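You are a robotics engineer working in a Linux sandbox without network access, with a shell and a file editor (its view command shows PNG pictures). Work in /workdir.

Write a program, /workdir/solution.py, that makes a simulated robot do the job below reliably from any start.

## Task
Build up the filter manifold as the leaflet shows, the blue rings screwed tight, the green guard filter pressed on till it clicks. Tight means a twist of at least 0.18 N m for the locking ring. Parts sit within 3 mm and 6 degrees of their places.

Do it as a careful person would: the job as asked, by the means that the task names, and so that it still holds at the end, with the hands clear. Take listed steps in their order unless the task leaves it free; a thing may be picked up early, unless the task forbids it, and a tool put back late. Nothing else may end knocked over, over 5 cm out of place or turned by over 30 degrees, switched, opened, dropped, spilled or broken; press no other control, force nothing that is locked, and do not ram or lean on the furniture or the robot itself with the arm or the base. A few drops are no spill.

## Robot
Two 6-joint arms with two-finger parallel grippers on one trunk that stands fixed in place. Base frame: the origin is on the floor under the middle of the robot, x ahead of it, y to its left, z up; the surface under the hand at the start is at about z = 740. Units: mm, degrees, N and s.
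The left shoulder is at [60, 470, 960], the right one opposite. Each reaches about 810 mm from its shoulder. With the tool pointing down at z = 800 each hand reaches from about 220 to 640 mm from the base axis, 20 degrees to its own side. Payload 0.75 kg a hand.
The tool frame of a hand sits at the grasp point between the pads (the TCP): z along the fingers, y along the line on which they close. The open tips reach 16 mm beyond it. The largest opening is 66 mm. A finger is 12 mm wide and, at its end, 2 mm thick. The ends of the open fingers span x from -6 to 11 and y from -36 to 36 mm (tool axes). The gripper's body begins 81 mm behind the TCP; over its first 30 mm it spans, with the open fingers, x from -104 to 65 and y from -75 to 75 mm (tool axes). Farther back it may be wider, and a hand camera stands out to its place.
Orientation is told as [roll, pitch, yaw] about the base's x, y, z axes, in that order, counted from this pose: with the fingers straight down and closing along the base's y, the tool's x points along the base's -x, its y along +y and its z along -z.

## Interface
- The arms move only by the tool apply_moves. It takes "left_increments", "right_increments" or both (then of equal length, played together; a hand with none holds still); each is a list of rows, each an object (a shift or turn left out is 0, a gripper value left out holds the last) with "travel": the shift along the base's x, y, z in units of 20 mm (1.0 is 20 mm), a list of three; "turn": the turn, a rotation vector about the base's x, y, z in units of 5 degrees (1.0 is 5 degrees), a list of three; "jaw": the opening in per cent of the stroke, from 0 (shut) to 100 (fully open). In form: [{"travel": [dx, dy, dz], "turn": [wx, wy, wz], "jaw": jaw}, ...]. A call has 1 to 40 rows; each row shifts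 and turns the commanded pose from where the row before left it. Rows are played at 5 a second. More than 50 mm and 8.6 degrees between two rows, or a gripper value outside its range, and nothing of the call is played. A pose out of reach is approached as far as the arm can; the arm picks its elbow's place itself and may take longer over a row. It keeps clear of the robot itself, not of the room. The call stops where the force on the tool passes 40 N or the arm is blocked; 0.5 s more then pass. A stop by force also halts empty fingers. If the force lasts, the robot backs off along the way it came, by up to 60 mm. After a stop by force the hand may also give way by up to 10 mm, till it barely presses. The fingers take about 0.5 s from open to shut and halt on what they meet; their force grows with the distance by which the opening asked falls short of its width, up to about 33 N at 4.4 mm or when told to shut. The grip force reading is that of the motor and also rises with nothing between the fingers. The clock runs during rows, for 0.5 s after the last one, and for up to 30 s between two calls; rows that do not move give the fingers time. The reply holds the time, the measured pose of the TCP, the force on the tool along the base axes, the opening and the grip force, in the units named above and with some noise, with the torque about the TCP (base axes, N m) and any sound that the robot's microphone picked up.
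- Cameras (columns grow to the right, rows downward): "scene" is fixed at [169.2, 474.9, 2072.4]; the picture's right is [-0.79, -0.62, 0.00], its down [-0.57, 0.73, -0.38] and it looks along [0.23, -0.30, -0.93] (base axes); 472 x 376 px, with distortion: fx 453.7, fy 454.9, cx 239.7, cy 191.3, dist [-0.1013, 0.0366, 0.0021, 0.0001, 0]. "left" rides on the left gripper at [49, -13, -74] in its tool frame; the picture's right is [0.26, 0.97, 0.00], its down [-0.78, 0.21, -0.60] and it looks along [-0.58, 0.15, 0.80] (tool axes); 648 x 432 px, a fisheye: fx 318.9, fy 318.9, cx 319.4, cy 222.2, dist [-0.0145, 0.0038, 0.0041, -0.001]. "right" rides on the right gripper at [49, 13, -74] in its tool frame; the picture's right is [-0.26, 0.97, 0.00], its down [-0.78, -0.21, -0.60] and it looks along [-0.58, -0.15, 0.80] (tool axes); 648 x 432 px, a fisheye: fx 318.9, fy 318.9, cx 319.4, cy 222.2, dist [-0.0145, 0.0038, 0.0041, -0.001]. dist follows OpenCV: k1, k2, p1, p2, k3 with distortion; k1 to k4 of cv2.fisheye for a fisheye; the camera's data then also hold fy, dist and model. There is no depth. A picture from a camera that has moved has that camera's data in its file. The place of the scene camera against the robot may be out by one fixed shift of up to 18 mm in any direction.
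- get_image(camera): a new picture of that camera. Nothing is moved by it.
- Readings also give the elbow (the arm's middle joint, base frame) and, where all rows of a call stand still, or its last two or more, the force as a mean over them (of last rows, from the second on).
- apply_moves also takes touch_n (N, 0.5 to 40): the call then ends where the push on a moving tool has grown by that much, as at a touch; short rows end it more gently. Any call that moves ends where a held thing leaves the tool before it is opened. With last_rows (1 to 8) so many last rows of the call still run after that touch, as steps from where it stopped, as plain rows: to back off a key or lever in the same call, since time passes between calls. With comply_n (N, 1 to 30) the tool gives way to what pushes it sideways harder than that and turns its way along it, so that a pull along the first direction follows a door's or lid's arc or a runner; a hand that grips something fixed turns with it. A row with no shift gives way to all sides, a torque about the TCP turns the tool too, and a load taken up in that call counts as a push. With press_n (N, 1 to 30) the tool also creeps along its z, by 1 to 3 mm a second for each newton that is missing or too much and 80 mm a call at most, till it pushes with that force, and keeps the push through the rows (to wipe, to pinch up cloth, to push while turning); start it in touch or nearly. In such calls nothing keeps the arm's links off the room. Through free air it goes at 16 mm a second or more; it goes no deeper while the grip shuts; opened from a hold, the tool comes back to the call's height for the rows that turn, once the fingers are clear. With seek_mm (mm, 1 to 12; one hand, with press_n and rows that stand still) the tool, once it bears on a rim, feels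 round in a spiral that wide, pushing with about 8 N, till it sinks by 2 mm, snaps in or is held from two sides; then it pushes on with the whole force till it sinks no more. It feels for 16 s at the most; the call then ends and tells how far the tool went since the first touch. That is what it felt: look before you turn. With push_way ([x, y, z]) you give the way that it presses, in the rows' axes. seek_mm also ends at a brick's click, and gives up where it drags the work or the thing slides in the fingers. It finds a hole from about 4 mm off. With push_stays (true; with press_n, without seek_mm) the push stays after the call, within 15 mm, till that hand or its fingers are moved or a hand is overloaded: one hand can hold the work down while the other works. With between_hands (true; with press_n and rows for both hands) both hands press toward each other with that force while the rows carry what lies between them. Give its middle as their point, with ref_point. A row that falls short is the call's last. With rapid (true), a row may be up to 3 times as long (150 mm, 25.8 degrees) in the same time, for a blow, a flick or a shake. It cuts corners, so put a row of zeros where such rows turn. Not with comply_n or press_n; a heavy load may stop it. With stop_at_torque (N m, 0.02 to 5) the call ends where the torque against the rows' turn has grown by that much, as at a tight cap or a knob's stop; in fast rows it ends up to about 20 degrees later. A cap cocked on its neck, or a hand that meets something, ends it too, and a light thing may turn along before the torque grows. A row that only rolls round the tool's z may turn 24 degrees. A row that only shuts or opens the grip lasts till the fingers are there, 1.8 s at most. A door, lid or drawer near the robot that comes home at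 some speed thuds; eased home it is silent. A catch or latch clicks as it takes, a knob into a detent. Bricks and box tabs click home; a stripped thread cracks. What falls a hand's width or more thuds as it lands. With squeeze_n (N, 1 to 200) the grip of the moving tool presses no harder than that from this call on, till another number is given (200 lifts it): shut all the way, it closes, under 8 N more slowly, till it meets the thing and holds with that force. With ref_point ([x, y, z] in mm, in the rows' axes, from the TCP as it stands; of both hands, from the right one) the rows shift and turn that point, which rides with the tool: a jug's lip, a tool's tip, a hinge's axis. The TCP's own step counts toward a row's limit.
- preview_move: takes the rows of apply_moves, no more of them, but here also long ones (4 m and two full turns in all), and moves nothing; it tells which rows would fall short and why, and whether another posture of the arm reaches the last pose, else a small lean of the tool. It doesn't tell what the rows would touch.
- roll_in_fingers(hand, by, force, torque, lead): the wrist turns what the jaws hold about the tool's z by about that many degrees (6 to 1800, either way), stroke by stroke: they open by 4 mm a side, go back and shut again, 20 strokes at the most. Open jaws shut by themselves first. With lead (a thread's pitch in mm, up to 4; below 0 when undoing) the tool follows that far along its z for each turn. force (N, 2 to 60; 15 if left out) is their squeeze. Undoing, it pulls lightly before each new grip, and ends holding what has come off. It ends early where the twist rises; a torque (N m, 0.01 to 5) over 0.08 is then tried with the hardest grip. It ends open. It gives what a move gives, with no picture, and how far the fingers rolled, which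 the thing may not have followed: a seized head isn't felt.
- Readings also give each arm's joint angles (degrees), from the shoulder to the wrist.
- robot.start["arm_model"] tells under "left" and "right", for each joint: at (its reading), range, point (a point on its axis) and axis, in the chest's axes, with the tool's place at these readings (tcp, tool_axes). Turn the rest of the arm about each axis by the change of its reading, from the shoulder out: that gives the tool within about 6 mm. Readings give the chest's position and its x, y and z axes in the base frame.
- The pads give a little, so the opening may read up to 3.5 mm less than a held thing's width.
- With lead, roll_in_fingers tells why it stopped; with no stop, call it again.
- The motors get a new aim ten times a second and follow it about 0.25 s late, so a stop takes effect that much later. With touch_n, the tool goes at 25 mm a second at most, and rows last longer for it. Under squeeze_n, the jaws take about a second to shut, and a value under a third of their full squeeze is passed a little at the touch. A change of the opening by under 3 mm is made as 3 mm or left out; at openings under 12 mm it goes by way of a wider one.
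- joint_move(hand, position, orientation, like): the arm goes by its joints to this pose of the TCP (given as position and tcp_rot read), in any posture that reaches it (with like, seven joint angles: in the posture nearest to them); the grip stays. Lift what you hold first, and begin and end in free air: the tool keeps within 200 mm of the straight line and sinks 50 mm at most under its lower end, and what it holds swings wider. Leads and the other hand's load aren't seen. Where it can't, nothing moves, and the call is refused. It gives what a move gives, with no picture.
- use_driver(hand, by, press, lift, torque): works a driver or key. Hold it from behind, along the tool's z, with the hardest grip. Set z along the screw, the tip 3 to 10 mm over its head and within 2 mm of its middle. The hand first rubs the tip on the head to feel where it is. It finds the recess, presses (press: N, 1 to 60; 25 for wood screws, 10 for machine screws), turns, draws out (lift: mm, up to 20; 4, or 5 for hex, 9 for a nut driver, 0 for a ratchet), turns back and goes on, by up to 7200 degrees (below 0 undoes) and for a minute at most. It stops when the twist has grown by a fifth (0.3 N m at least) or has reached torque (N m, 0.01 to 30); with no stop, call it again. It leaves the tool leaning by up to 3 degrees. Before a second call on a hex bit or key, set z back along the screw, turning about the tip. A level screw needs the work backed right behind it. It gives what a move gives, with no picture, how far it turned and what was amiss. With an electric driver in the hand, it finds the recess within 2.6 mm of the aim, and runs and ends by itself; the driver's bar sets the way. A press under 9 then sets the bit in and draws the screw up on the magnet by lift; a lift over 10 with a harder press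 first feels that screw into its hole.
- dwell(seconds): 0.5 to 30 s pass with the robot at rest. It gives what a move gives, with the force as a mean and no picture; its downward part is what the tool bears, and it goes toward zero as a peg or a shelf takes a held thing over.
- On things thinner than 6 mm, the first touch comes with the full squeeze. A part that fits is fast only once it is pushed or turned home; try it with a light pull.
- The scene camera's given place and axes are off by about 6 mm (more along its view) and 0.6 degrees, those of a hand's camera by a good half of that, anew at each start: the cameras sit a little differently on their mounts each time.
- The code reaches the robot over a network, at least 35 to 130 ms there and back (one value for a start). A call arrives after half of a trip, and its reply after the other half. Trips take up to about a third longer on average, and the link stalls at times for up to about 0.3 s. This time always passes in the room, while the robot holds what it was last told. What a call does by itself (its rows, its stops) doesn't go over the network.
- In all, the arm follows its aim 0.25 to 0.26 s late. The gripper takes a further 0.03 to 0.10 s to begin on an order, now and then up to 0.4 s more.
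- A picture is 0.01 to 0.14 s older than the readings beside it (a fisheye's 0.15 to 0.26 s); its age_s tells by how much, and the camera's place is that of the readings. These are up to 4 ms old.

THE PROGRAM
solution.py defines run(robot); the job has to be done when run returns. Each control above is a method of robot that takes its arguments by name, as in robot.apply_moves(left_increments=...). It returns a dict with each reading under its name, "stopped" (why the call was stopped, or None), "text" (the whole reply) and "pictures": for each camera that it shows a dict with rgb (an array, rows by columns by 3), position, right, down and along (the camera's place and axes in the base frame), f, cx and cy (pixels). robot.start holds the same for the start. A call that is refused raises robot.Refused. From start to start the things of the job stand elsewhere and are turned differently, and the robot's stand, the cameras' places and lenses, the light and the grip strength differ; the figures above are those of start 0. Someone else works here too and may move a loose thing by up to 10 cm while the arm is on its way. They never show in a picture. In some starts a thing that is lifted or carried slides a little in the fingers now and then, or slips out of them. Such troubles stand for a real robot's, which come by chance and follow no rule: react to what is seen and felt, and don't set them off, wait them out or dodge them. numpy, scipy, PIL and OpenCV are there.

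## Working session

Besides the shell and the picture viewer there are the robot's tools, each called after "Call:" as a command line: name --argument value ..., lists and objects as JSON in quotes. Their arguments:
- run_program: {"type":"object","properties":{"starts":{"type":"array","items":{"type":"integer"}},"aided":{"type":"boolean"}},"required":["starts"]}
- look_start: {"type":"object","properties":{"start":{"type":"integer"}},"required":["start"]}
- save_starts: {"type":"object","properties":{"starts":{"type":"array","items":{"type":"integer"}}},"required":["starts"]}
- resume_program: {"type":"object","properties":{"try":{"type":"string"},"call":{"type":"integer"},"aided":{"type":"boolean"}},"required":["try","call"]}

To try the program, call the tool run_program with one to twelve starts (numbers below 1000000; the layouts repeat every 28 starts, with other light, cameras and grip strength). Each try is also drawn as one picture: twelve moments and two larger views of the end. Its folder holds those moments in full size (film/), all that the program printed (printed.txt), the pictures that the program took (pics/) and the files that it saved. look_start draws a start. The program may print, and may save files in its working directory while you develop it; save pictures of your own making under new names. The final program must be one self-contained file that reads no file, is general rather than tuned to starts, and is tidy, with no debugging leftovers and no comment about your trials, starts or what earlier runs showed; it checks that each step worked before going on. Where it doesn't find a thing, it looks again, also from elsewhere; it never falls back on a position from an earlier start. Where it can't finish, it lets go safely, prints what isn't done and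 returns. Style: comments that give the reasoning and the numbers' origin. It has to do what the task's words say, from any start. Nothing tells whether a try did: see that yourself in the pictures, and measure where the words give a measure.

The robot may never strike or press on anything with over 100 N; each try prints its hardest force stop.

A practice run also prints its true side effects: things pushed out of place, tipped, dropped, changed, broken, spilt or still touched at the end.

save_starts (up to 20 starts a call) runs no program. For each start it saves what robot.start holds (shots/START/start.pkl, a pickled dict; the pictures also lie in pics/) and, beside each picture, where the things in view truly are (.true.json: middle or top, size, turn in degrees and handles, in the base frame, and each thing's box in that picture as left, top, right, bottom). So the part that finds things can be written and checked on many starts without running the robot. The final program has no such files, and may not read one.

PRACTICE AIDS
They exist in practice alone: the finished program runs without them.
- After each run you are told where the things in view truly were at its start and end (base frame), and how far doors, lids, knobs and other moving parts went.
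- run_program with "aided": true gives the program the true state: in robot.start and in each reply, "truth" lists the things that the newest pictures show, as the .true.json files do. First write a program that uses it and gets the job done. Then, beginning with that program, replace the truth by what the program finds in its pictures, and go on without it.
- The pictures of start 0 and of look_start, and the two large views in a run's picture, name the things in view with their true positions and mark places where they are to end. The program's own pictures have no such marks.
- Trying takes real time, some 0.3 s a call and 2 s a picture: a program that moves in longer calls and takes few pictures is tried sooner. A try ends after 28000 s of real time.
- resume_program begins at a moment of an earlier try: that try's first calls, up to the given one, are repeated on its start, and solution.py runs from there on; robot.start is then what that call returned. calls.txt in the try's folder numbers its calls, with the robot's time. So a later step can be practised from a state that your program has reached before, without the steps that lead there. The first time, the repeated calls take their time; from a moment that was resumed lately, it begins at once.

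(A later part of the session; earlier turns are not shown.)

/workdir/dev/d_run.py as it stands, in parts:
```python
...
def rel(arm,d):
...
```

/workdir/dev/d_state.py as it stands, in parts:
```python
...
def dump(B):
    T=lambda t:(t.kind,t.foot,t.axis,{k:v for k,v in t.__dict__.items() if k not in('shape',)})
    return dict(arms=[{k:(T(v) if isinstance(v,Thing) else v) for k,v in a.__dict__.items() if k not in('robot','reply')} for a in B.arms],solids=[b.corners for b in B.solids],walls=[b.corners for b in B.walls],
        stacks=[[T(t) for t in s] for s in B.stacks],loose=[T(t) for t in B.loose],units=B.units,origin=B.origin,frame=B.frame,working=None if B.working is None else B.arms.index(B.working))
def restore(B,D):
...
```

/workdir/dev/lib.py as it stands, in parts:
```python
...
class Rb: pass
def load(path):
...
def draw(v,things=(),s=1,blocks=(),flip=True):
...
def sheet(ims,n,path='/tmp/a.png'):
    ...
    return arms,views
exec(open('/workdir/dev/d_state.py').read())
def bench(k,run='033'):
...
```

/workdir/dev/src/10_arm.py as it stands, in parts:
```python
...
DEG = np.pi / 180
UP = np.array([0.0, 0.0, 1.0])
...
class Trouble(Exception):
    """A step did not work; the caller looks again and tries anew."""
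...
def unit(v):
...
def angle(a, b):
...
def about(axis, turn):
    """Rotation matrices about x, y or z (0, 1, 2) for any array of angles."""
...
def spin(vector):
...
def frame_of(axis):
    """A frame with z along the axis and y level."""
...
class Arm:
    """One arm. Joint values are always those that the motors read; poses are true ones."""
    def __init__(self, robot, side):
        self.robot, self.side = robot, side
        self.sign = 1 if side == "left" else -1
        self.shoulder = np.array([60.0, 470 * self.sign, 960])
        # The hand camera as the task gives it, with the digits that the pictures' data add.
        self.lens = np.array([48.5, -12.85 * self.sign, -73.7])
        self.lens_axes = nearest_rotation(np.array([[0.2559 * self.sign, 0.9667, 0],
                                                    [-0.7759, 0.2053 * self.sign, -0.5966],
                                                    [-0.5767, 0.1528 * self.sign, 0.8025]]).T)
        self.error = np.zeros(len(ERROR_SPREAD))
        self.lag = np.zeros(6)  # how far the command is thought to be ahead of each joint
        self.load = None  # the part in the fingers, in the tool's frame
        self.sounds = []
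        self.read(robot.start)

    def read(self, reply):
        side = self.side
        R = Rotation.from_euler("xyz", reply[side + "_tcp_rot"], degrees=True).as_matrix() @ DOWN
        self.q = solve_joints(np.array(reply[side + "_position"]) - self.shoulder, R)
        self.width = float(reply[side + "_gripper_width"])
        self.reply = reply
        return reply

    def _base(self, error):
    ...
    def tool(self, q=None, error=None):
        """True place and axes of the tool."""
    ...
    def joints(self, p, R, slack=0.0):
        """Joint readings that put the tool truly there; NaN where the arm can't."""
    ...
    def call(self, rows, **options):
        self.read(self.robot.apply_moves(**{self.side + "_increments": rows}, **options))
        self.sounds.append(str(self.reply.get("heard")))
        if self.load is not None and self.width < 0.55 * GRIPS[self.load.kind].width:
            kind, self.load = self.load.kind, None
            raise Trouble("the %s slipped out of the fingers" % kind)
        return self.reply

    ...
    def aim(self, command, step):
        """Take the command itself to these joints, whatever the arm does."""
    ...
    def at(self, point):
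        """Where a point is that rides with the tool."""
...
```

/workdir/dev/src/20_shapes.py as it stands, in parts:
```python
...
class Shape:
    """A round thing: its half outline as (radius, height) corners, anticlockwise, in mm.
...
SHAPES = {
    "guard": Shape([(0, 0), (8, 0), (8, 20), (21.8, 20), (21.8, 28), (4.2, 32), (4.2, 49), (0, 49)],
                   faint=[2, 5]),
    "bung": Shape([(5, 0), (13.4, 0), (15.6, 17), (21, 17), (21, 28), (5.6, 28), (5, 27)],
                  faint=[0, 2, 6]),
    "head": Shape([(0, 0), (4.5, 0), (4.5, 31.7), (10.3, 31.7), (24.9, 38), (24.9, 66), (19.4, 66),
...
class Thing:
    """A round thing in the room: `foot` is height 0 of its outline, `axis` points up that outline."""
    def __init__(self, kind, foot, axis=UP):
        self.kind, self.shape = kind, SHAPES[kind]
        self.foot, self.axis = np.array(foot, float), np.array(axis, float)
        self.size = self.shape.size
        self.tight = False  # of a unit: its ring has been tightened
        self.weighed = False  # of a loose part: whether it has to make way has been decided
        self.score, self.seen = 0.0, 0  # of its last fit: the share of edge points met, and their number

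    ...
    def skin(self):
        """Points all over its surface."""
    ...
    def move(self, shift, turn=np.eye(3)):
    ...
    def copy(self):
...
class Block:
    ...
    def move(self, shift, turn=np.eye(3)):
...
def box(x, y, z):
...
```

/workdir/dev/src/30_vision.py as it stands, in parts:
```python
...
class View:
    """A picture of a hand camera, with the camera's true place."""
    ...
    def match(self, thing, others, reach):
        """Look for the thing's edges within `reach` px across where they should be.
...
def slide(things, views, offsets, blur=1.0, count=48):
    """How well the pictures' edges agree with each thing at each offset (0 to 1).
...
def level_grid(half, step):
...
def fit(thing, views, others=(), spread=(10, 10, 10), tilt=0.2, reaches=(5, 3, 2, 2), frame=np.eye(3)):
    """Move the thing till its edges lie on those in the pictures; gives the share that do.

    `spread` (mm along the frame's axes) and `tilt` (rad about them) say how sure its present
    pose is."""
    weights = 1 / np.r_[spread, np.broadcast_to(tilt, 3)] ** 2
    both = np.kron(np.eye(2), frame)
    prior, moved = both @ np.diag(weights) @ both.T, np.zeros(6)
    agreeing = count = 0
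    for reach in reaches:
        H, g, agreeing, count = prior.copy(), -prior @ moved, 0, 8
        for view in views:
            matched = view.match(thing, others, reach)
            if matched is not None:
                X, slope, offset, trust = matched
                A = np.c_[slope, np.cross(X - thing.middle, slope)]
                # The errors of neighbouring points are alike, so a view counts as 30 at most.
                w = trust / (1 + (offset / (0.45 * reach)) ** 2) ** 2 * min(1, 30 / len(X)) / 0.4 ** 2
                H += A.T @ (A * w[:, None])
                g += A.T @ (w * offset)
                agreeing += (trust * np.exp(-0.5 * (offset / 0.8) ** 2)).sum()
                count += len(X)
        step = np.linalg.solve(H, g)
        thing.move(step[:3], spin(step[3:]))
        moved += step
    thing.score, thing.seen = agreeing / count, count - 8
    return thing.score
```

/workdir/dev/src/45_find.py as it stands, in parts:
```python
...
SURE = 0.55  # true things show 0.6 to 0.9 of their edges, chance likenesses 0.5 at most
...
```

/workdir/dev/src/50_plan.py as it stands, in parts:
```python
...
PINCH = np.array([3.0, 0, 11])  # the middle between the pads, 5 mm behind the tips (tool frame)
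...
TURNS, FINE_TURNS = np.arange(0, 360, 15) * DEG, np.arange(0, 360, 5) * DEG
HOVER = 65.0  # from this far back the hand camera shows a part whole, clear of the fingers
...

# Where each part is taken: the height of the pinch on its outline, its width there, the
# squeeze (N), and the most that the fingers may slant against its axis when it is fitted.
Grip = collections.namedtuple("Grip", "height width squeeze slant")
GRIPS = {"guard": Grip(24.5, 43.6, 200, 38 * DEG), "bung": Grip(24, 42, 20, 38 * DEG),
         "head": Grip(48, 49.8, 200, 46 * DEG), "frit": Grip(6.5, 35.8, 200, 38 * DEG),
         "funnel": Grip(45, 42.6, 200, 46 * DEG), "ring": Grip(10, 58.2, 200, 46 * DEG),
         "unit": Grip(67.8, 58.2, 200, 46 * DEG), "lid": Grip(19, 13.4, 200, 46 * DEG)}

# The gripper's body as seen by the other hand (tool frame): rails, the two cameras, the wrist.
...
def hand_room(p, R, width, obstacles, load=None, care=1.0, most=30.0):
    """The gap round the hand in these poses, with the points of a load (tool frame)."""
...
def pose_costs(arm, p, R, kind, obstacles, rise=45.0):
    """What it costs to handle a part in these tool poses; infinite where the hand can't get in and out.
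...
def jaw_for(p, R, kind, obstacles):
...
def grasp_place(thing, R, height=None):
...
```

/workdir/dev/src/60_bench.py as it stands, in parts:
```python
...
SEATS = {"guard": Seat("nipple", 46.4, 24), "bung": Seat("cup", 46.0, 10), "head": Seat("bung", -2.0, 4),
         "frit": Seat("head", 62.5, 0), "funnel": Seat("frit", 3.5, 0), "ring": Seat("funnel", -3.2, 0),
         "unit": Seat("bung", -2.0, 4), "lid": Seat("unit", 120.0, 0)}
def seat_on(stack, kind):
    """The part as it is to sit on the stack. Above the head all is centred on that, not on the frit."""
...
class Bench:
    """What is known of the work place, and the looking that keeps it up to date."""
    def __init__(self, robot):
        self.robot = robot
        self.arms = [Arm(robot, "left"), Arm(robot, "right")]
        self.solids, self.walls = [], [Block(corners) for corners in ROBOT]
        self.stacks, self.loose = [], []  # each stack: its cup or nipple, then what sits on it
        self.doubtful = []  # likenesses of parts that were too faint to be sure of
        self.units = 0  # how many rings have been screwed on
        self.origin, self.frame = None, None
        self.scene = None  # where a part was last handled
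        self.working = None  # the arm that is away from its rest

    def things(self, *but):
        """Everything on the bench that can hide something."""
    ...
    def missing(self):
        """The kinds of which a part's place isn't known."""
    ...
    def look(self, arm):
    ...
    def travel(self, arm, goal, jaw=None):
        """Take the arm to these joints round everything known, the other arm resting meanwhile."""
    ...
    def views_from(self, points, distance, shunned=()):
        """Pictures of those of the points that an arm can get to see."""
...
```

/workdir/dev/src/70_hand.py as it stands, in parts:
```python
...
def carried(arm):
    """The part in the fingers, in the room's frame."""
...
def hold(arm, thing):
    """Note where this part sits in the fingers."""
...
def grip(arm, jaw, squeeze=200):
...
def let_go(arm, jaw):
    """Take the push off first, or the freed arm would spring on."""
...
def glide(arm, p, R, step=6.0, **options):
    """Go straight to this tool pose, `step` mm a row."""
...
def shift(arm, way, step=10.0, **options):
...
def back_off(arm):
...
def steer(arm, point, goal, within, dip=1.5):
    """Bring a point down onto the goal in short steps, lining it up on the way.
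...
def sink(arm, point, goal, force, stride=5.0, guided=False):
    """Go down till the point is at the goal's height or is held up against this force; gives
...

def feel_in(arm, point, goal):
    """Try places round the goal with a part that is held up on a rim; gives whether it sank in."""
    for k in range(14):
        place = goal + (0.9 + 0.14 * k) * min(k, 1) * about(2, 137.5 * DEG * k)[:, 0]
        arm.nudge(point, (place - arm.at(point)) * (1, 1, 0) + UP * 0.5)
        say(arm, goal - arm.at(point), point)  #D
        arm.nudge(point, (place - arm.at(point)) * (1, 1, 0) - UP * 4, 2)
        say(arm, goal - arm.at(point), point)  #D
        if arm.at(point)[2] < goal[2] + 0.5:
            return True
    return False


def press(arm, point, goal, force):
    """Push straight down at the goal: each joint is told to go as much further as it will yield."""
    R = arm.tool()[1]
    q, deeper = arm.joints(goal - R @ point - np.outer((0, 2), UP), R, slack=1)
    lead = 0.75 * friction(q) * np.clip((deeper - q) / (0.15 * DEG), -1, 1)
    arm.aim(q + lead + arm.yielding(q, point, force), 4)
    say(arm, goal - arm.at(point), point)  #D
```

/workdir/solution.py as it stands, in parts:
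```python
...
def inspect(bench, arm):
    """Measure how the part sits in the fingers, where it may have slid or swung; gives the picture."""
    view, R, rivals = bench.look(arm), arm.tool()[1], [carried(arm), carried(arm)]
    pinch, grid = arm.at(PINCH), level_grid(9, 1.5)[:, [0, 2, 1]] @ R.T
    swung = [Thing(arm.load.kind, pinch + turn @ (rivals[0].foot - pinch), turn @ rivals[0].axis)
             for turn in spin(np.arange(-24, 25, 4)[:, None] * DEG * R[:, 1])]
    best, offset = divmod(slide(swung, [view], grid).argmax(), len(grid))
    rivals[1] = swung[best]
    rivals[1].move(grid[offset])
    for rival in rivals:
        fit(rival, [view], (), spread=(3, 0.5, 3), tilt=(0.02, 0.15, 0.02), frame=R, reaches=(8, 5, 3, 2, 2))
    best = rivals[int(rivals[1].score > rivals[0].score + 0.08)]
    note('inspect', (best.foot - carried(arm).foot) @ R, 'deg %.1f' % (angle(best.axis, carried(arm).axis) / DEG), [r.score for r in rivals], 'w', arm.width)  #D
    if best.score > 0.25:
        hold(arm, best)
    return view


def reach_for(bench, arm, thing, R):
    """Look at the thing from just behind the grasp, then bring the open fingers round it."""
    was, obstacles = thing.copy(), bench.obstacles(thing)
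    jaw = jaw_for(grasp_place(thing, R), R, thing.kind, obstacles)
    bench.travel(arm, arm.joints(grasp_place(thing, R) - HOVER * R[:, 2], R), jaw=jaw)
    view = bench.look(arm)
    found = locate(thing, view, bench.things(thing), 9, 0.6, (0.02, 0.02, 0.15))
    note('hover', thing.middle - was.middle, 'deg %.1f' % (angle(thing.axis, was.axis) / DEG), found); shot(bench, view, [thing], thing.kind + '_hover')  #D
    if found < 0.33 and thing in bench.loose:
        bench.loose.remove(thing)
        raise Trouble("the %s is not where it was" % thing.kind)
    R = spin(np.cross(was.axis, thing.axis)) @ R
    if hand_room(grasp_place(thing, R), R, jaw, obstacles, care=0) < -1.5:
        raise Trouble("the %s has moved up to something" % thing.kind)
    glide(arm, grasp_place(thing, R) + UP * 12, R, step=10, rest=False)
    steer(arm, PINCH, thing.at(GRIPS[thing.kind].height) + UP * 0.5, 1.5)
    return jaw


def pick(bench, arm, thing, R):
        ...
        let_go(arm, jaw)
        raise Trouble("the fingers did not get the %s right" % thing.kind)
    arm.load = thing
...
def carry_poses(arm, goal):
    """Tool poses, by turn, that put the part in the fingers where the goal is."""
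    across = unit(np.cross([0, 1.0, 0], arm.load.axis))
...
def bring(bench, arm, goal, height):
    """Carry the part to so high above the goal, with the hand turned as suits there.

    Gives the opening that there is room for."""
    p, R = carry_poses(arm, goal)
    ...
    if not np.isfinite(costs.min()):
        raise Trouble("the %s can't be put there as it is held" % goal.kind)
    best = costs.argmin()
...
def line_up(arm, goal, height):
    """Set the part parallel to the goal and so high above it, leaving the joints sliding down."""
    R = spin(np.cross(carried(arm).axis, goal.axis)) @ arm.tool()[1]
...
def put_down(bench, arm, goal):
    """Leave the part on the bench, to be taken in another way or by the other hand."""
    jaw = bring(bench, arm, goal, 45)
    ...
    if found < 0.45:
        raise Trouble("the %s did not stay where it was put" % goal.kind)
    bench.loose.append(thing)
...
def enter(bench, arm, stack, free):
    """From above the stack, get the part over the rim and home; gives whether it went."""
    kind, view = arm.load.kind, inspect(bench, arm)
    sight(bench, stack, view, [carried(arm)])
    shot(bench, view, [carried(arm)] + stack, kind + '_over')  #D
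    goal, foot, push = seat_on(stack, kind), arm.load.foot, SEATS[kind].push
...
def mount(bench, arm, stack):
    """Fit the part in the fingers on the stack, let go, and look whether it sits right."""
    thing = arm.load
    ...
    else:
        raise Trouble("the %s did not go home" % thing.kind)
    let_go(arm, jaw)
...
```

```bash
cd /workdir/dev; python3 - <<'E'
import re
def sub(f,a,b,n=1):
    s=open('src/'+f).read(); assert a in s,(f,a); open('src/'+f,'w').write(s.replace(a,b) if n==0 else s.replace(a,b,n))
# both arms read every reply
sub('10_arm.py','''        self.sounds = []
        self.read(robot.start)
''','''        self.sounds = []
        self.other = None
        self.read(robot.start)
''')
sub('10_arm.py','''        self.read(self.robot.apply_moves(**{self.side + "_increments": rows}, **options))
''','''        self.read(self.robot.apply_moves(**{self.side + "_increments": rows}, **options))
        command = self.other.q + self.other.lag  # it stays, even if the other arm has been pushed
        self.other.read(self.reply)
        self.other.lag = command - self.other.q
''')
sub('10_arm.py','''        self.reply = reply
        return reply
''','''        self.reply = reply
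''')
sub('60_bench.py','''        self.arms = [Arm(robot, "left"), Arm(robot, "right")]
''','''        self.arms = left, right = Arm(robot, "left"), Arm(robot, "right")
        left.other, right.other = right, left
''')
# scale-aware fit
sub('30_vision.py','''            matched = view.match(thing, others, reach)
            if matched is not None:
                X, slope, offset, trust = matched
                A = np.c_[slope, np.cross(X - thing.middle, slope)]
''','''            # From nearer than 150 mm the outline's own errors outweigh those of the picture.
            zoom = max(1, 150 / np.linalg.norm(thing.middle - view.eye))
            matched = view.match(thing, others, reach * zoom)
            if matched is not None:
                X, slope, offset, trust = matched
                A, offset = np.c_[slope, np.cross(X - thing.middle, slope)] / zoom, offset / zoom
''')
s=open('src/30_vision.py').read()
s+='''

def locate(thing, views, others, turns, shifts, pivot=None, **options):
    """Fit a thing that may be off by one of these turns and shifts; gives the fit's score.

    The likeliest few are fitted as rivals, and the pose it was thought to have wins a near tie."""
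    pivot = thing.middle if pivot is None else pivot
    guesses = [Thing(thing.kind, pivot + turn @ (thing.foot - pivot), turn @ thing.axis) for turn in turns]
    spacing = np.linalg.norm(shifts[1] - shifts[0]) * views[0].focal[0] / np.linalg.norm(pivot - views[0].eye)
    scores, rivals = slide(guesses, views, shifts, max(1, round(0.45 * spacing))), [thing.copy()]
    for i in np.argsort(-scores.max(1))[:4]:
        guesses[i].move(shifts[scores[i].argmax()])
        rivals.append(guesses[i])
    merits = [fit(rival, views, others, **options) + 0.04 * (rival is rivals[0]) for rival in rivals]
    best = rivals[np.argmax(merits)]
    thing.foot, thing.axis, thing.score, thing.seen = best.foot, best.axis, best.score, best.seen
    thing.rivals = [(round(r.score, 2), round(angle(r.axis, rivals[0].axis) / DEG)) for r in rivals]  #D
    return best.score
'''
open('src/30_vision.py','w').write(s)
s=open('d_state.py').read()
s=s.replace("if k not in('robot','reply')","if k not in('robot','reply','other','sounds')")
open('d_state.py','w').write(s)
s=open('lib.py').read()
s+='''
def picture(path):
    p=json.load(open(path[:-4]+'.json')); p['rgb']=cv2.imread(path)[...,::-1].copy(); return p
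def blank():
    rb=Rb(); rb.start=pickle.load(open('/workdir/shots/0/start.pkl','rb')); return Bench(rb)
def note(*a,end='\\n'): pass
def shot(*a): pass
'''
open('lib.py','w').write(s)
E
cat > /tmp/q.py <<'E'
exec(open('/workdir/dev/lib.py').read())
B=restore(blank(),pickle.load(open('/workdir/runs/034_start33/ck_165.pkl','rb'))[1]); arm=B.arms[0]; ims=[]
for f,kind,w in [('041_start33/pics/311','head',49),('041_start33/pics/351','head',49),('041_start33/pics/367','head',49),('034_start33/pics/128','bung',36.7),('034_start33/pics/142','bung',37),('034_start33/pics/157','bung',37)][:]:
    arm.width=w; v=View(arm,picture(f'/workdir/runs/{f}_left.png')); p,R=v.tool; pinch=p+R@PINCH
    t=Thing(kind,pinch+R[:,2]*GRIPS[kind].height,-R[:,2]); t0=time.process_time()
    locate(t,[v],(),spin(np.arange(-90,91,6)[:,None]*DEG*R[:,1]),level_grid(9,1.5)[:,[0,2,1]]@R.T,pinch,spread=(3,.5,3),tilt=(.02,.15,.02),frame=R,reaches=(5,3,2,2))
    print(f,t.rivals,'%.2f'%t.score,(t.at(GRIPS[kind].height)-pinch)@R,angle(t.axis,-R[:,2])/DEG,time.process_time()-t0)
    ims.append(draw(v,[t],2)[200:864,290:1010][::1,::1])
sheet([cv2.resize(i,None,fx=.7,fy=.7,interpolation=cv2.INTER_AREA) for i in ims],3)
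E
OMP_NUM_THREADS=1 python3 /tmp/q.py
```

```text
Traceback (most recent call last):
  File "/tmp/q.py", line 6, in <module>
    locate(t,[v],(),spin(np.arange(-90,91,6)[:,None]*DEG*R[:,1]),level_grid(9,1.5)[:,[0,2,1]]@R.T,pinch,spread=(3,.5,3),tilt=(.02,.15,.02),frame=R,reaches=(5,3,2,2))
    ~~~~~~^^^^^^^^^^^^^^^^^^^^^^^^^^^^^^^^^^^^^^^^^^^^^^^^^^^^^^^^^^^^^^^^^^^^^^^^^^^^^^^^^^^^^^^^^^^^^^^^^^^^^^^^^^^^^^^^^^^^^^^^^^^^^^^^^^^^^^^^^^^^^^^^^^^^^^^^^^^
TypeError: locate() got an unexpected keyword argument 'spread'
```

View /tmp/a.png

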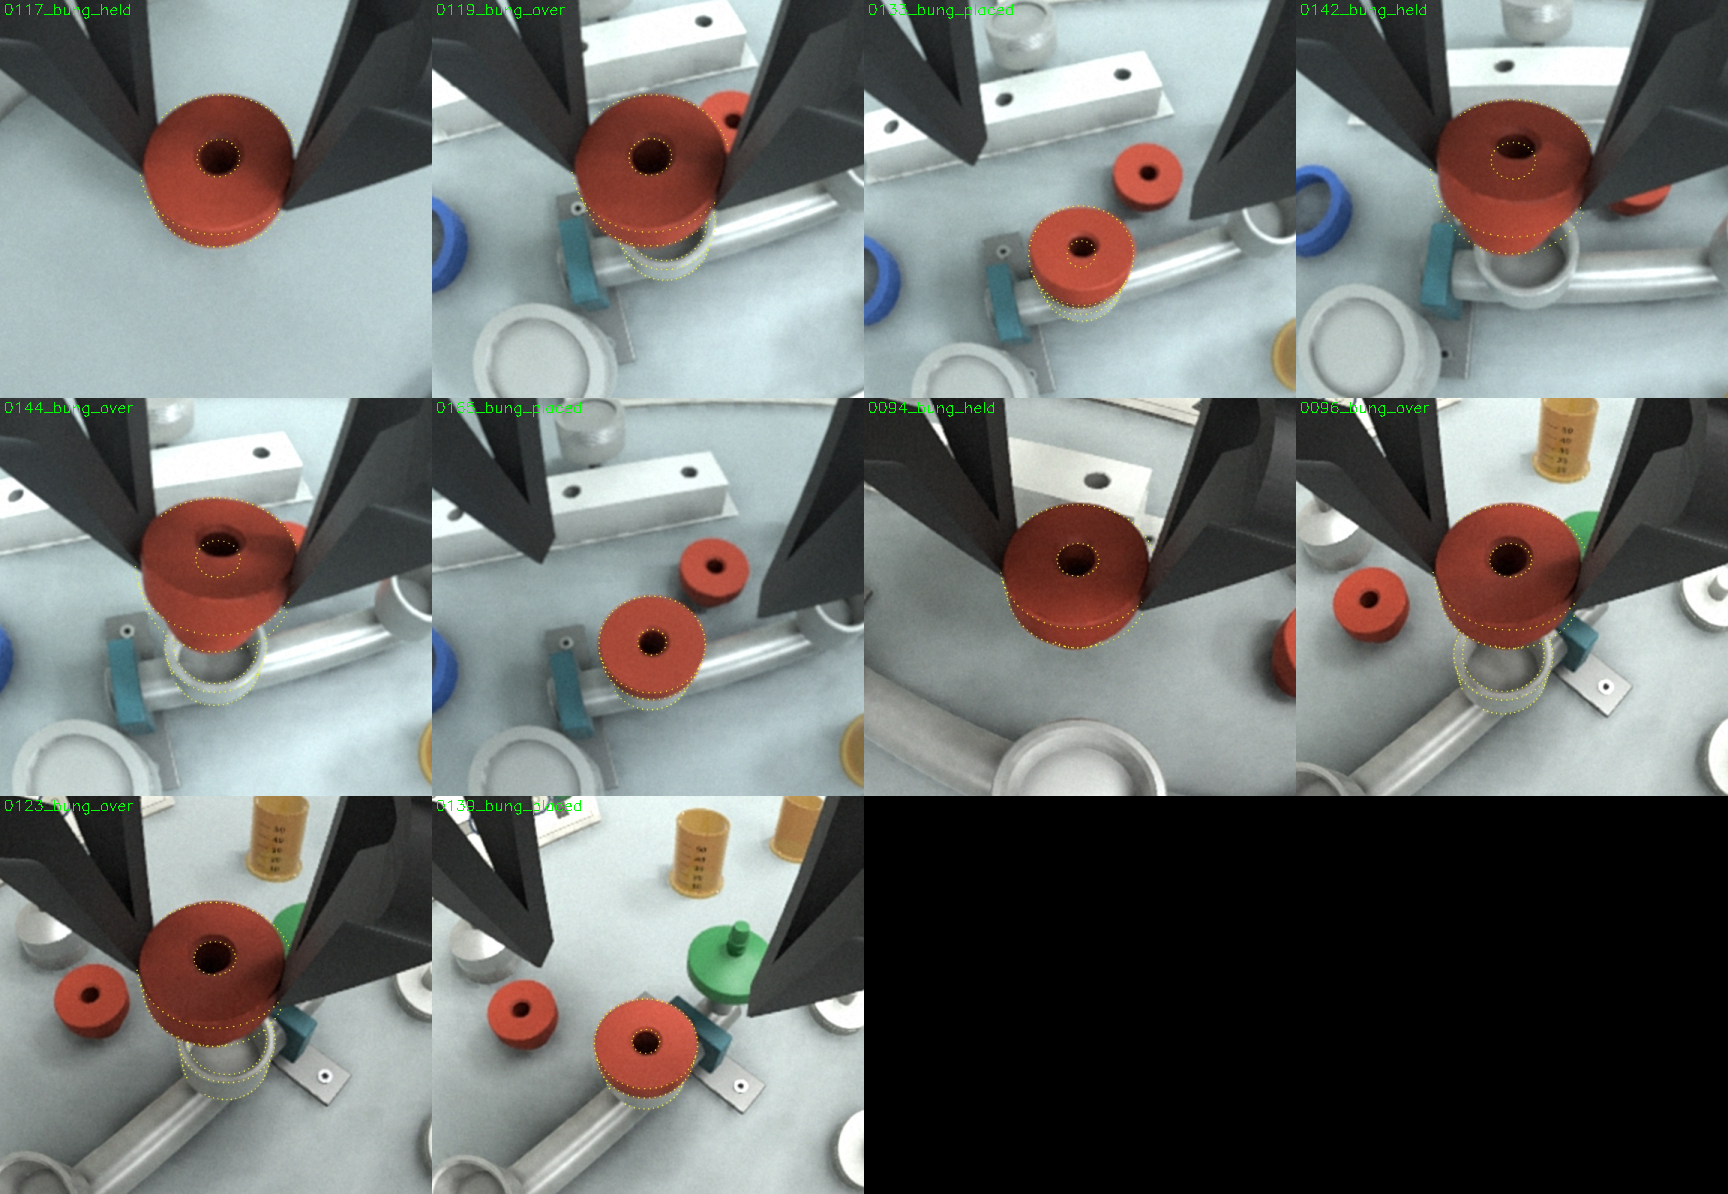

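```bash
cd /workdir/dev; cat > src/75_parts.py <<'E'
# ----------------------------------------------------------------------------- moving parts

LIFT = 45.0  # mm that a part is raised before it is carried, enough to draw a head out of its bung
ABOVE = 38.0  # from this high above a stack the camera sees its top past the part in the fingers
LEANS = spin([(0, 0, 0)] + [tilt * about(2, heading)[:, 0] for tilt in np.radians([7, 14, 24])
                            for heading in np.radians(range(0, 360, 45))])


def spot(thing, view, others, reach):
    """Fit a thing that rests within `reach` mm of where it is thought to."""
    turns = about(2, np.radians([0] if abs(thing.axis[2]) > 0.99 else [-12, -6, 0, 6, 12]))
    return locate(thing, [view], others, turns, level_grid(reach, reach / 9),
                  spread=(reach / 2, reach / 2, 0.6), tilt=(0.02, 0.02, 0.15))


def inspect(bench, arm):
    """Measure how the part sits in the fingers, where it may have slid or swung; gives the picture."""
    view, R, thing = bench.look(arm), arm.tool()[1], carried(arm)
    for most, reach in ((12, 6), (90, 12)):
        swings = spin(np.radians(range(-most, most + 1, 6))[:, None] * R[:, 1])
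        locate(thing, [view], (), swings, level_grid(reach, 1.5)[:, [0, 2, 1]] @ R.T, arm.at(PINCH),
               spread=(3, 0.5, 3), tilt=(0.02, 0.15, 0.02), frame=R)
        if thing.score > 0.6:
            break
    note('inspect', (thing.at(GRIPS[thing.kind].height) - arm.at(PINCH)) @ R, 'deg %.1f' % (angle(thing.axis, carried(arm).axis) / DEG), thing.score, 'w', arm.width)  #D
    if thing.score > 0.3:
        hold(arm, thing)
    return view


def reach_for(bench, arm, thing, R):
    """Look at the thing from just behind the grasp, then bring the open fingers round it."""
    was, obstacles = thing.copy(), bench.obstacles(thing)
    jaw = jaw_for(grasp_place(thing, R), R, thing.kind, obstacles)
    bench.travel(arm, arm.joints(grasp_place(thing, R) - HOVER * R[:, 2], R, slack=4 * DEG), jaw=jaw)
    view = bench.look(arm)
    found = spot(thing, view, bench.things(thing), 9)
    note('hover', thing.middle - was.middle, 'deg %.1f' % (angle(thing.axis, was.axis) / DEG), found); shot(bench, view, [thing], thing.kind + '_hover')  #D
    if found < 0.38 and thing in bench.loose:
        bench.loose.remove(thing)
        raise Trouble("the %s is not where it was" % thing.kind)
    R = spin(np.cross(was.axis, thing.axis)) @ R
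    if hand_room(grasp_place(thing, R), R, jaw, obstacles, care=0) < -1.5:
        raise Trouble("the %s has moved up to something" % thing.kind)
    glide(arm, grasp_place(thing, R) - 8 * R[:, 2] + 4 * UP, R, step=10, rest=False)
    steer(arm, PINCH, thing.at(GRIPS[thing.kind].height) + UP * 0.5, 1.5)
    return jaw


def pick(bench, arm, thing, R):
    """Take a loose part and lift it clear; gives a picture of it in the fingers."""
    hand = GRIPS[thing.kind]
    jaw = reach_for(bench, arm, thing, R)
    grip(arm, 0, hand.squeeze)
    note('shut', rel(arm, arm.at(PINCH) - thing.at(hand.height)), arm.width)  #D
    bench.loose.remove(thing)
    if not -hand.give - 3 < arm.width - hand.width < 3:
        let_go(arm, jaw)
        raise Trouble("the fingers did not get the %s right" % thing.kind)
    lift = max([LIFT] + [stack[-1].skin[:, 2].max() - thing.foot[2] + 15 for stack in bench.under(thing)])
    arm.load, thing.tries = thing, 0
    hold(arm, thing.copy())
    thing.foot[1] -= thing.at(hand.height)[1]  # the fingers have drawn it to their middle
    shift(arm, UP * lift)
    view = inspect(bench, arm)
    shot(bench, view, [carried(arm)], thing.kind + '_held')  #D
    return view


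def carry_poses(arm, goal):
    """Tool poses, by turn, that put the part in the fingers where the goal is."""
    across = unit(np.cross([0, 1.0, 0], arm.load.axis))
    R = frame_of(goal.axis) @ about(2, TURNS) @ np.array([across, np.cross(arm.load.axis, across), arm.load.axis])
    return goal.foot - R @ arm.load.foot, R


def bring(bench, arm, goal, height):
    """Carry the part to so high above the goal, with the hand turned as suits there.

    Gives the opening that there is room for."""
    p, R = carry_poses(arm, goal)
    costs = pose_costs(arm, grasp_place(goal, R), R, goal.kind, bench.obstacles(), height)
    if not np.isfinite(costs.min()):
        raise Trouble("the %s can't be put there as it is held" % goal.kind)
    best = costs.argmin()
    bench.travel(arm, arm.joints(p[best] + UP * height, R[best], slack=8 * DEG))
    return jaw_for(grasp_place(goal, R[best]), R[best], goal.kind, bench.obstacles())


def line_up(arm, goal, height):
    """Set the part parallel to the goal and so high above it, leaving the joints sliding down."""
    R = spin(np.cross(carried(arm).axis, goal.axis)) @ arm.tool()[1]
    glide(arm, goal.foot + UP * height - R @ arm.load.foot, R, step=5, rest=False)


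def put_down(bench, arm, goal):
    """Leave the part on the bench, to be taken in another way or by the other hand."""
    jaw = bring(bench, arm, goal, LIFT)
    inspect(bench, arm)
    line_up(arm, goal, 15)
    sink(arm, arm.load.foot, goal.foot - UP * 3, 1)
    thing = arm.load
    thing.foot = let_go(arm, jaw).foot * (1, 1, 0) + UP * goal.foot[2]
    thing.axis = goal.axis
    back_off(arm)
    view = bench.look(arm)
    found = spot(thing, view, bench.things(), 18)
    note('left', thing.foot - goal.foot, found); shot(bench, view, [thing], thing.kind + '_down')  #D
    if found < 0.45:
        raise Trouble("the %s did not stay where it was put" % goal.kind)
    bench.loose.append(thing)


def sight(bench, stack, views, hiding):
    """Take the place of what a part is to go on from pictures in which the part shows too: so
    the arm's own error drops out. Gives whether the top of the stack is there."""
    for thing in stack[2:] or stack[-1:]:
        trial = thing.copy()
        fit(trial, views, bench.things(thing) + hiding, spread=(1.5, 1.5, 0.5),
            tilt=0.01 if len(stack) > 2 else 0.001, reaches=(5, 3, 2))
        note(' sight', thing.kind, trial.foot - thing.foot, 'deg %.1f' % (angle(trial.axis, UP) / DEG), trial.score, trial.seen, end='')  #D
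        if trial.score > 0.35 and trial.seen >= 30:  # a short arc doesn't tell a place
            thing.foot, thing.axis = trial.foot, trial.axis
    print()  #D
    return trial.score > 0.25 or trial.seen < 60


def enter(bench, arm, stack, free):
    """From above the stack, get the part over the rim and home; gives whether it went.

    A part that stands on the rim would swing in the fingers if it were slid about, so it is
    rather tried afresh, aimed a little nearer or farther: the camera is least sure of that."""
    kind, view = arm.load.kind, inspect(bench, arm)
    there = sight(bench, stack, [view], [carried(arm)])
    shot(bench, view, [carried(arm)] + stack, kind + '_over')  #D
    if not there and arm.load.tries == 1:
        bench.unchecked.append(stack)
        return False
    goal, foot, push = seat_on(stack, kind), arm.load.foot, SEATS[kind].push
    # The ring's bore is wide; what has to find the funnel is the lip, 11.5 mm up inside it.
    mouth = stack[-1].at(stack[-1].shape.top - 11.5) if kind == "ring" else goal.at(free)
    mouth += (1.5, 0, -1.5)[arm.load.tries % 3] * unit(view.axes[:, 2] * (1, 1, 0))
    line_up(arm, Thing(kind, mouth, goal.axis), 24 if kind == "ring" else 16)
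    steer(arm, foot, mouth + UP * 2.5, 0.8, dip=4 if free > 5 else 2.5)
    print(' >', end='')  #D
    if free < 5:  # too shallow to be felt; the picture afterwards tells
        sink(arm, foot, goal.foot - UP * (kind != "frit"), 1, stride=3)
        return True
    if sink(arm, foot, mouth - UP * 5, 3) > 1.5:
        return False
    print(' >', end='')  #D
    arm.sounds = []
    sink(arm, foot, goal.foot - UP * 1.5, 3, stride=9, guided=True)
    print(' >', end='')  #D
    for force in range(4, push + 1, 4):
        press(arm, foot, np.r_[arm.at(foot)[:2], goal.foot[2]], force)
        if kind == "guard" and "snap" in arm.sounds:
            break
    note('end', rel(arm, arm.at(foot) - goal.foot), set(arm.sounds))  #D
    return "snap" in arm.sounds if kind == "guard" else arm.at(foot)[2] < goal.foot[2] + 5


def misfit(bench, stack, thing, views):
    """Measure a part and what it sits on in the same pictures. Gives how far off it is, as a share
    of what is let pass: a little less than the 3 mm and 6 degrees of the task, and less still
    for a frit, which leans by 5 degrees when it lies on the rim of its recess."""
    sight(bench, stack, views, [thing])
    goal, line = seat_on(stack, thing.kind), np.arange(-4.5, 5, 1.5)
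    thing.foot, thing.axis = goal.foot, goal.axis
    locate(thing, views, bench.things(thing), LEANS, box(line, line, (0, 2, 4, 7, 10)), spread=(2.5, 2.5, 3), tilt=0.06)
    off, lean = thing.middle - goal.middle, angle(thing.axis, goal.axis) / DEG
    note('PLACED', thing.kind, off, 'deg %.1f' % lean, thing.score, thing.seen, len(views)); shot(bench, views[-1], stack + [thing], thing.kind + '_placed')  #D
    return max(np.linalg.norm(off[:2]) / 2.6, off[2] / (4 if thing.kind == "ring" else 2.6),
               lean / (3.5 if thing.kind == "frit" else 5), 0.38 / thing.score)


def judge(bench, stack, thing, views):
    """Add the part to the stack if it sits right; a doubt is settled from more sides.

    A part that sits askew counts as loose, one that isn't there as missing."""
    for attempt in range(3):
        if misfit(bench, stack, thing, views) < 1:
            if thing.kind in ("guard", "bung"):  # these sit fast, so their true place is the seat's
                thing.foot, thing.axis = seat_on(stack, thing.kind).foot, UP
            stack.append(thing)
            return True
        if attempt < 2:
            bench.loose.append(thing)  # the arm has to keep clear of it
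            views += bench.views_from([seat_on(stack, thing.kind).middle], 150, views)
            bench.loose.remove(thing)
    if thing.score > 0.38:
        bench.loose.append(thing)
    return False


def mount(bench, arm, stack):
    """Fit the part in the fingers on the stack, let go, and look whether it sits right."""
    thing = arm.load
    free = stack[-1].shape.top - SEATS[thing.kind].rise  # this high above its seat it is clear
    jaw = bring(bench, arm, seat_on(stack, thing.kind), free + ABOVE)
    if not enter(bench, arm, stack, free):
        arm.aim(arm.q, 8)
        shift(arm, UP * (seat_on(stack, thing.kind).foot[2] + free + ABOVE - carried(arm).foot[2]), 6)
        inspect(bench, arm)
        raise Trouble("the %s did not go home" % thing.kind)
    thing.foot, thing.axis = (left := let_go(arm, jaw)).foot, left.axis
    back_off(arm)
    if not judge(bench, stack, thing, [bench.look(arm)]):
        raise Trouble("the %s does not sit right" % thing.kind)


def check_stack(bench, stack):
    """Look whether all that was built on this seat is still there, and whether a missing part has
    come to lie on it. What sits on a faulty part is loose as well."""
    bench.unchecked = [other for other in bench.unchecked if other is not stack]
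    parts, views = stack[1:], []
    for _ in range(2):
        views += bench.views_from([stack[-1].at(stack[-1].shape.top / 2 - 8 * len(parts))], 140 + 15 * len(parts), views)
    if not views:
        return
    for level, thing in enumerate(parts, 1):
        trial = thing.copy()
        # A part that hardly shows lies well under the next one.
        if misfit(bench, stack[:level], trial, views) > 1 and trial.seen > 60 * len(views):
            del stack[level:]
            bench.solids += parts[level:]  # the arm has to keep clear of them
            sits = judge(bench, stack, thing, views)
            del bench.solids[len(bench.solids) - len(parts[level:]):]
            if not sits:
                bench.loose += [upper for upper in parts[level:] if locate(
                    upper, views, bench.things(), LEANS, level_grid(12, 2), tilt=0.06) > 0.38]
                return
            stack += parts[level:]
    for kind in bench.missing():
        if SEATS[kind].on == stack[-1].kind and kind != "guard":
            thing = seat_on(stack, kind)
            misfit(bench, stack, thing, views)
            if thing.score > SURE and judge(bench, stack, thing, views):
                return
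E
python3 - <<'E'
def sub(f,a,b,n=1):
    s=open('src/'+f).read(); assert a in s,(f,a); open('src/'+f,'w').write(s.replace(a,b) if n==0 else s.replace(a,b,n))
s=open('src/70_hand.py').read(); i=s.index('def feel_in'); j=s.index('def press'); open('src/70_hand.py','w').write(s[:i]+s[j:])
sub('50_plan.py','''# Where each part is taken: the height of the pinch on its outline, its width there, the
# squeeze (N), and the most that the fingers may slant against its axis when it is fitted.
Grip = collections.namedtuple("Grip", "height width squeeze slant")
GRIPS = {"guard": Grip(24.5, 43.6, 200, 38 * DEG), "bung": Grip(24, 42, 20, 38 * DEG),
         "head": Grip(48, 49.8, 200, 46 * DEG), "frit": Grip(6.5, 35.8, 200, 38 * DEG),
         "funnel": Grip(45, 42.6, 200, 46 * DEG), "ring": Grip(10, 58.2, 200, 46 * DEG),
         "unit": Grip(67.8, 58.2, 200, 46 * DEG), "lid": Grip(19, 13.4, 200, 46 * DEG)}
''','''# Where each part is taken: the height of the pinch on its outline, its width there, the most that
# the fingers may slant against its axis when it is fitted, the squeeze (N; 200 is the hardest
# grip) and by how much pads and part give under that.
Grip = collections.namedtuple("Grip", "height width slant squeeze give", defaults=(200, 2))
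GRIPS = {"guard": Grip(24.5, 43.6, 38 * DEG), "bung": Grip(24, 42, 38 * DEG, 20, 6),
         "head": Grip(48, 49.8, 46 * DEG), "frit": Grip(6.5, 35.8, 38 * DEG),
         "funnel": Grip(45, 42.6, 46 * DEG), "ring": Grip(10, 58.2, 46 * DEG),
         "unit": Grip(67.8, 58.2, 46 * DEG), "lid": Grip(19, 13.4, 46 * DEG)}
''')
sub('20_shapes.py','''        self.weighed = False  # of a loose part: whether it has to make way has been decided
''','''        self.weigh_at = 0  # of a loose part: the step at which to weigh whether it has to make way
        self.tries = 0  # of a part in the fingers: how often it has been brought to a place
''')
E
cat > /tmp/q.py <<'E'
exec(open('/workdir/dev/lib.py').read())
B=restore(blank(),pickle.load(open('/workdir/runs/034_start33/ck_165.pkl','rb'))[1]); arm=B.arms[0]; ims=[]
for f,kind,w in [('041_start33/pics/311','head',49),('041_start33/pics/351','head',49),('041_start33/pics/367','head',49),('034_start33/pics/131','bung',36.7),('034_start33/pics/167','bung',37),('034_start33/pics/169','bung',37)][:]:
    arm.width=w; v=View(arm,picture(f'/workdir/runs/{f}_left.png')); p,R=v.tool; pinch=p+R@PINCH
    t=Thing(kind,pinch+R[:,2]*GRIPS[kind].height,-R[:,2]); t0=time.process_time()
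    locate(t,[v],(),spin(np.arange(-90,91,6)[:,None]*DEG*R[:,1]),level_grid(12,1.5)[:,[0,2,1]]@R.T,pinch,spread=(3,.5,3),tilt=(.02,.15,.02),frame=R,reaches=(5,3,2,2))
    print(f,t.rivals,'%.2f'%t.score,(t.at(GRIPS[kind].height)-pinch)@R,angle(t.axis,-R[:,2])/DEG,time.process_time()-t0)
    ims.append(draw(v,[t],2)[200:864,290:1010][::1,::1])
sheet([cv2.resize(i,None,fx=.6,fy=.6,interpolation=cv2.INTER_AREA) for i in ims],3)
E
OMP_NUM_THREADS=1 python3 /tmp/q.py
```

```text
041_start33/pics/311 [(np.float64(0.28), 0), (np.float64(0.62), 24), (np.float64(0.43), 29), (np.float64(0.48), 43), (np.float64(0.43), 17)] 0.62 [-0.71  0.2  -3.99] 24.13636209448044 0.2573705290000001
041_start33/pics/351 [(np.float64(0.31), 0), (np.float64(0.49), 80), (np.float64(0.54), 81), (np.float64(0.4), 90), (np.float64(0.35), 59)] 0.54 [-2.19  0.11 -4.3 ] 81.65622695603608 0.13283180100000003
041_start33/pics/367 [(np.float64(0.25), 0), (np.float64(0.52), 84), (np.float64(0.45), 80), (np.float64(0.43), 90), (np.float64(0.42), 18)] 0.52 [-2.57  0.08 -4.32] 83.24240131127705 0.06641622099999989
034_start33/pics/131 [(np.float64(0.07), 0), (np.float64(0.3), 55), (np.float64(0.27), 59), (np.float64(0.21), 48), (np.float64(0.2), 42)] 0.30 [-0.64  0.03 12.34] 55.252388162325765 0.15505872499999995
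034_start33/pics/167 [(np.float64(0.41), 0), (np.float64(0.43), 17), (np.float64(0.38), 43), (np.float64(0.39), 42), (np.float64(0.44), 13)] 0.41 [-0.53  0.39  2.19] 1.3144587243064008 0.07652531099999993
034_start33/pics/169 [(np.float64(0.41), 0), (np.float64(0.42), 19), (np.float64(0.36), 42), (np.float64(0.36), 43), (np.float64(0.47), 20)] 0.47 [-3.33  0.6   1.43] 21.413407549241533 0.05006785899999988
```

View /tmp/a.png

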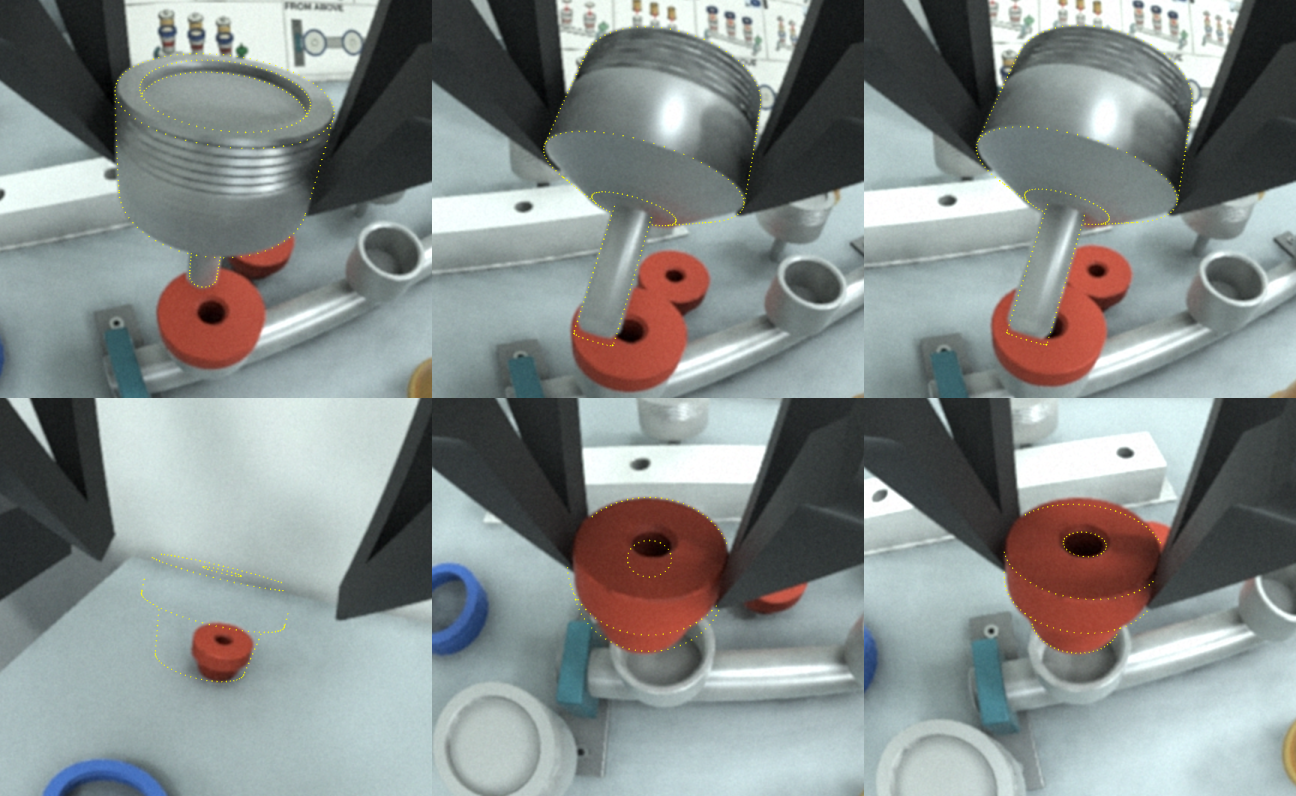

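```bash
cd /workdir/dev; cat > /tmp/q.py <<'E'
exec(open('/workdir/dev/lib.py').read())
B=restore(blank(),pickle.load(open('/workdir/runs/034_start33/ck_165.pkl','rb'))[1]); arm=B.arms[0]; ims=[]
for f,kind,w,sw in [('034_start33/pics/140','bung',36.7,0),('034_start33/pics/167','bung',37,22),('034_start33/pics/169','bung',37,22)][:]:
    arm.width=w; v=View(arm,picture(f'/workdir/runs/{f}_left.png')); p,R=v.tool; pinch=p+R@PINCH
    out=[]
    for s in (-1,1):
      for d in (-5,0,5):
       for e in (-3,0,3):
        ax=spin((s*sw+d)*DEG*R[:,1])@-R[:,2]; t=Thing(kind,pinch-ax*GRIPS[kind].height+R[:,0]*e,ax)
        fit(t,[v],(),spread=(3,2,3),tilt=(.1,.15,.1),frame=R,reaches=(6,5,3,3,2,2,2)); out.append(t)
    t=max(out,key=lambda t:t.score)
    print(f,'%.2f'%t.score,(t.at(GRIPS[kind].height)-pinch)@R,t.axis@R/DEG)
    ims.append(draw(v,[t],4)[560:1360,880:1680])
sheet([cv2.resize(i,None,fx=.65,fy=.65,interpolation=cv2.INTER_AREA) for i in ims],3)
E
OMP_NUM_THREADS=1 python3 /tmp/q.py
```

```text
034_start33/pics/140 0.56 [-2.98  0.01  3.92] [  2.43   0.35 -57.24]
034_start33/pics/167 0.48 [-3.57  1.01  1.99] [-21.11  -0.06 -53.27]
034_start33/pics/169 0.51 [-3.55  1.05  2.05] [-20.95   0.18 -53.33]
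```

View /tmp/a.png

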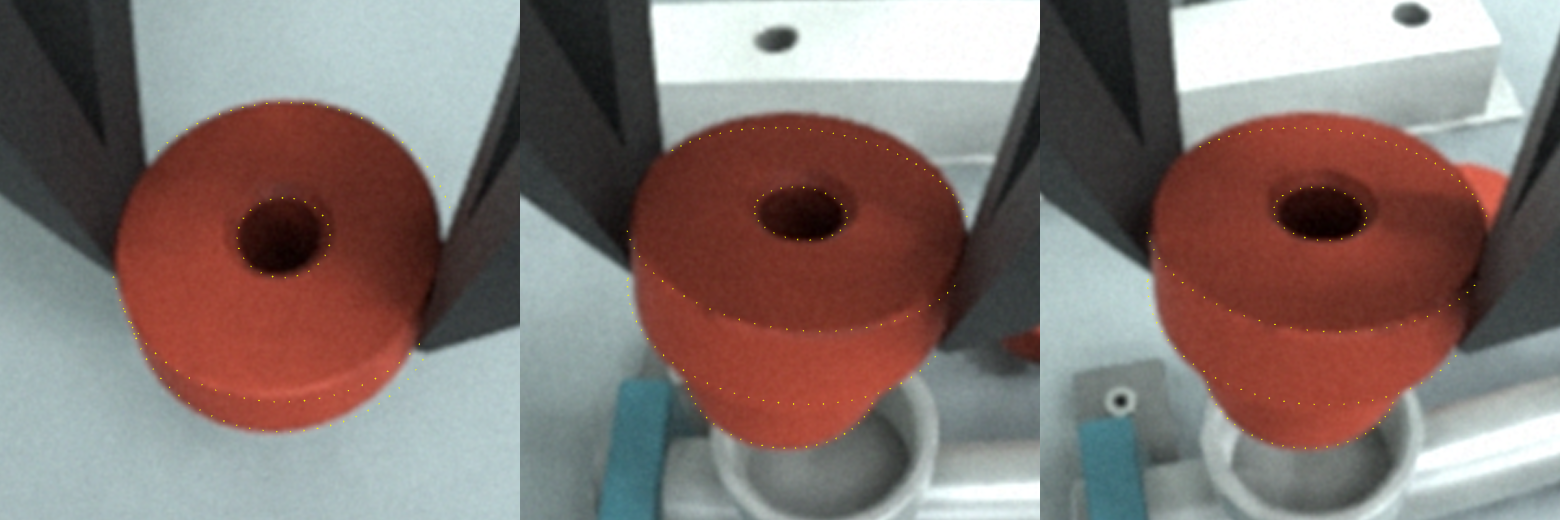

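```bash
cd /workdir/dev; cat > /tmp/q.py <<'E'
exec(open('/workdir/dev/lib.py').read())
B=restore(blank(),pickle.load(open('/workdir/runs/034_start33/ck_165.pkl','rb'))[1]); arm=B.arms[0]; ims=[]
V=[]
for f,w in [('034_start33/pics/192',60),('040_start33/pics/'+sorted(os.listdir('/workdir/runs/040_start33/pics'))[-1][:3],49),('041_start33/pics/298',49),('034_start33/pics/204',49)]:
    arm.width=w; V.append(View(arm,picture(f'/workdir/runs/{f}_left.png')))
for ro,ri,d,R0,h,faint in [(5.6,5,1,21,17,[0,2,6]),(7,5,2,21,17,[0,2,5]),(7,5,2,21,17,[0,2]),(6.8,4.8,2,21,17,[0,2,5]),(6.8,4.8,1.5,21,17,[0,2,5]),(6.8,4.6,2,21,17,[0,2,5]),(6.8,4.8,2.5,21,17,[0,2,5]),(6.8,4.8,2,21,18,[0,2,5]),(6.8,4.8,2,21,16,[0,2,5])]:
    SHAPES['bung']=Shape([(ri,0),(13.4,0),(15.6,h),(R0,h),(R0,28),(ro,28),(ri,28-d)],faint=faint); out=[]
    for v in V:
        t=Thing('bung',B.stacks[2][1].foot); fit(t,[v],(),spread=(2,2,1),tilt=.02,reaches=(6,4,3,2,2)); out.append('%.2f'%t.score+str(t.foot-B.stacks[2][1].foot))
    print(ro,ri,d,h,faint,*out)
E
OMP_NUM_THREADS=1 python3 /tmp/q.py
```

```text
5.6 5 1 17 [0, 2, 6] 0.78[ 0.96 -0.51 -1.31] 0.55[ 1.63 -1.12 -1.22] 0.74[ 2.05  0.28 -0.65] 0.51[ 1.34 -0.07 -1.13]
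7 5 2 17 [0, 2, 5] 0.80[ 0.86 -0.56 -1.13] 0.61[ 1.39 -1.05 -0.78] 0.77[ 1.96  0.33 -0.52] 0.47[ 1.41 -0.18 -1.18]
7 5 2 17 [0, 2] 0.73[ 0.78 -0.55 -1.07] 0.57[ 1.26 -1.11 -0.8 ] 0.70[ 1.89  0.3  -0.49] 0.44[ 1.15 -0.08 -0.88]
6.8 4.8 2 17 [0, 2, 5] 0.78[ 0.9 -0.5 -1.2] 0.57[ 1.45 -1.12 -0.91] 0.75[ 1.99  0.29 -0.58] 0.47[ 1.51 -0.18 -1.35]
6.8 4.8 1.5 17 [0, 2, 5] 0.78[ 0.97 -0.54 -1.21] 0.56[ 1.45 -1.12 -0.89] 0.76[ 2.06  0.27 -0.66] 0.47[ 1.57 -0.17 -1.4 ]
6.8 4.6 2 17 [0, 2, 5] 0.76[ 1.01 -0.56 -1.3 ] 0.54[ 1.56 -1.14 -1.02] 0.74[ 1.99  0.24 -0.61] 0.46[ 1.62 -0.19 -1.46]
6.8 4.8 2.5 17 [0, 2, 5] 0.77[ 0.95 -0.58 -1.25] 0.55[ 1.43 -1.07 -0.88] 0.75[ 1.94  0.32 -0.54] 0.48[ 1.5  -0.16 -1.32]
6.8 4.8 2 18 [0, 2, 5] 0.79[ 0.58 -0.47 -0.91] 0.56[ 1.13 -0.94 -0.81] 0.75[ 1.48  0.48 -0.19] 0.48[ 1.2  -0.1  -1.32]
6.8 4.8 2 16 [0, 2, 5] 0.78[ 1.25 -0.64 -1.48] 0.55[ 1.75 -1.25 -0.94] 0.73[ 2.41  0.12 -0.87] 0.47[ 1.73 -0.27 -1.35]
```

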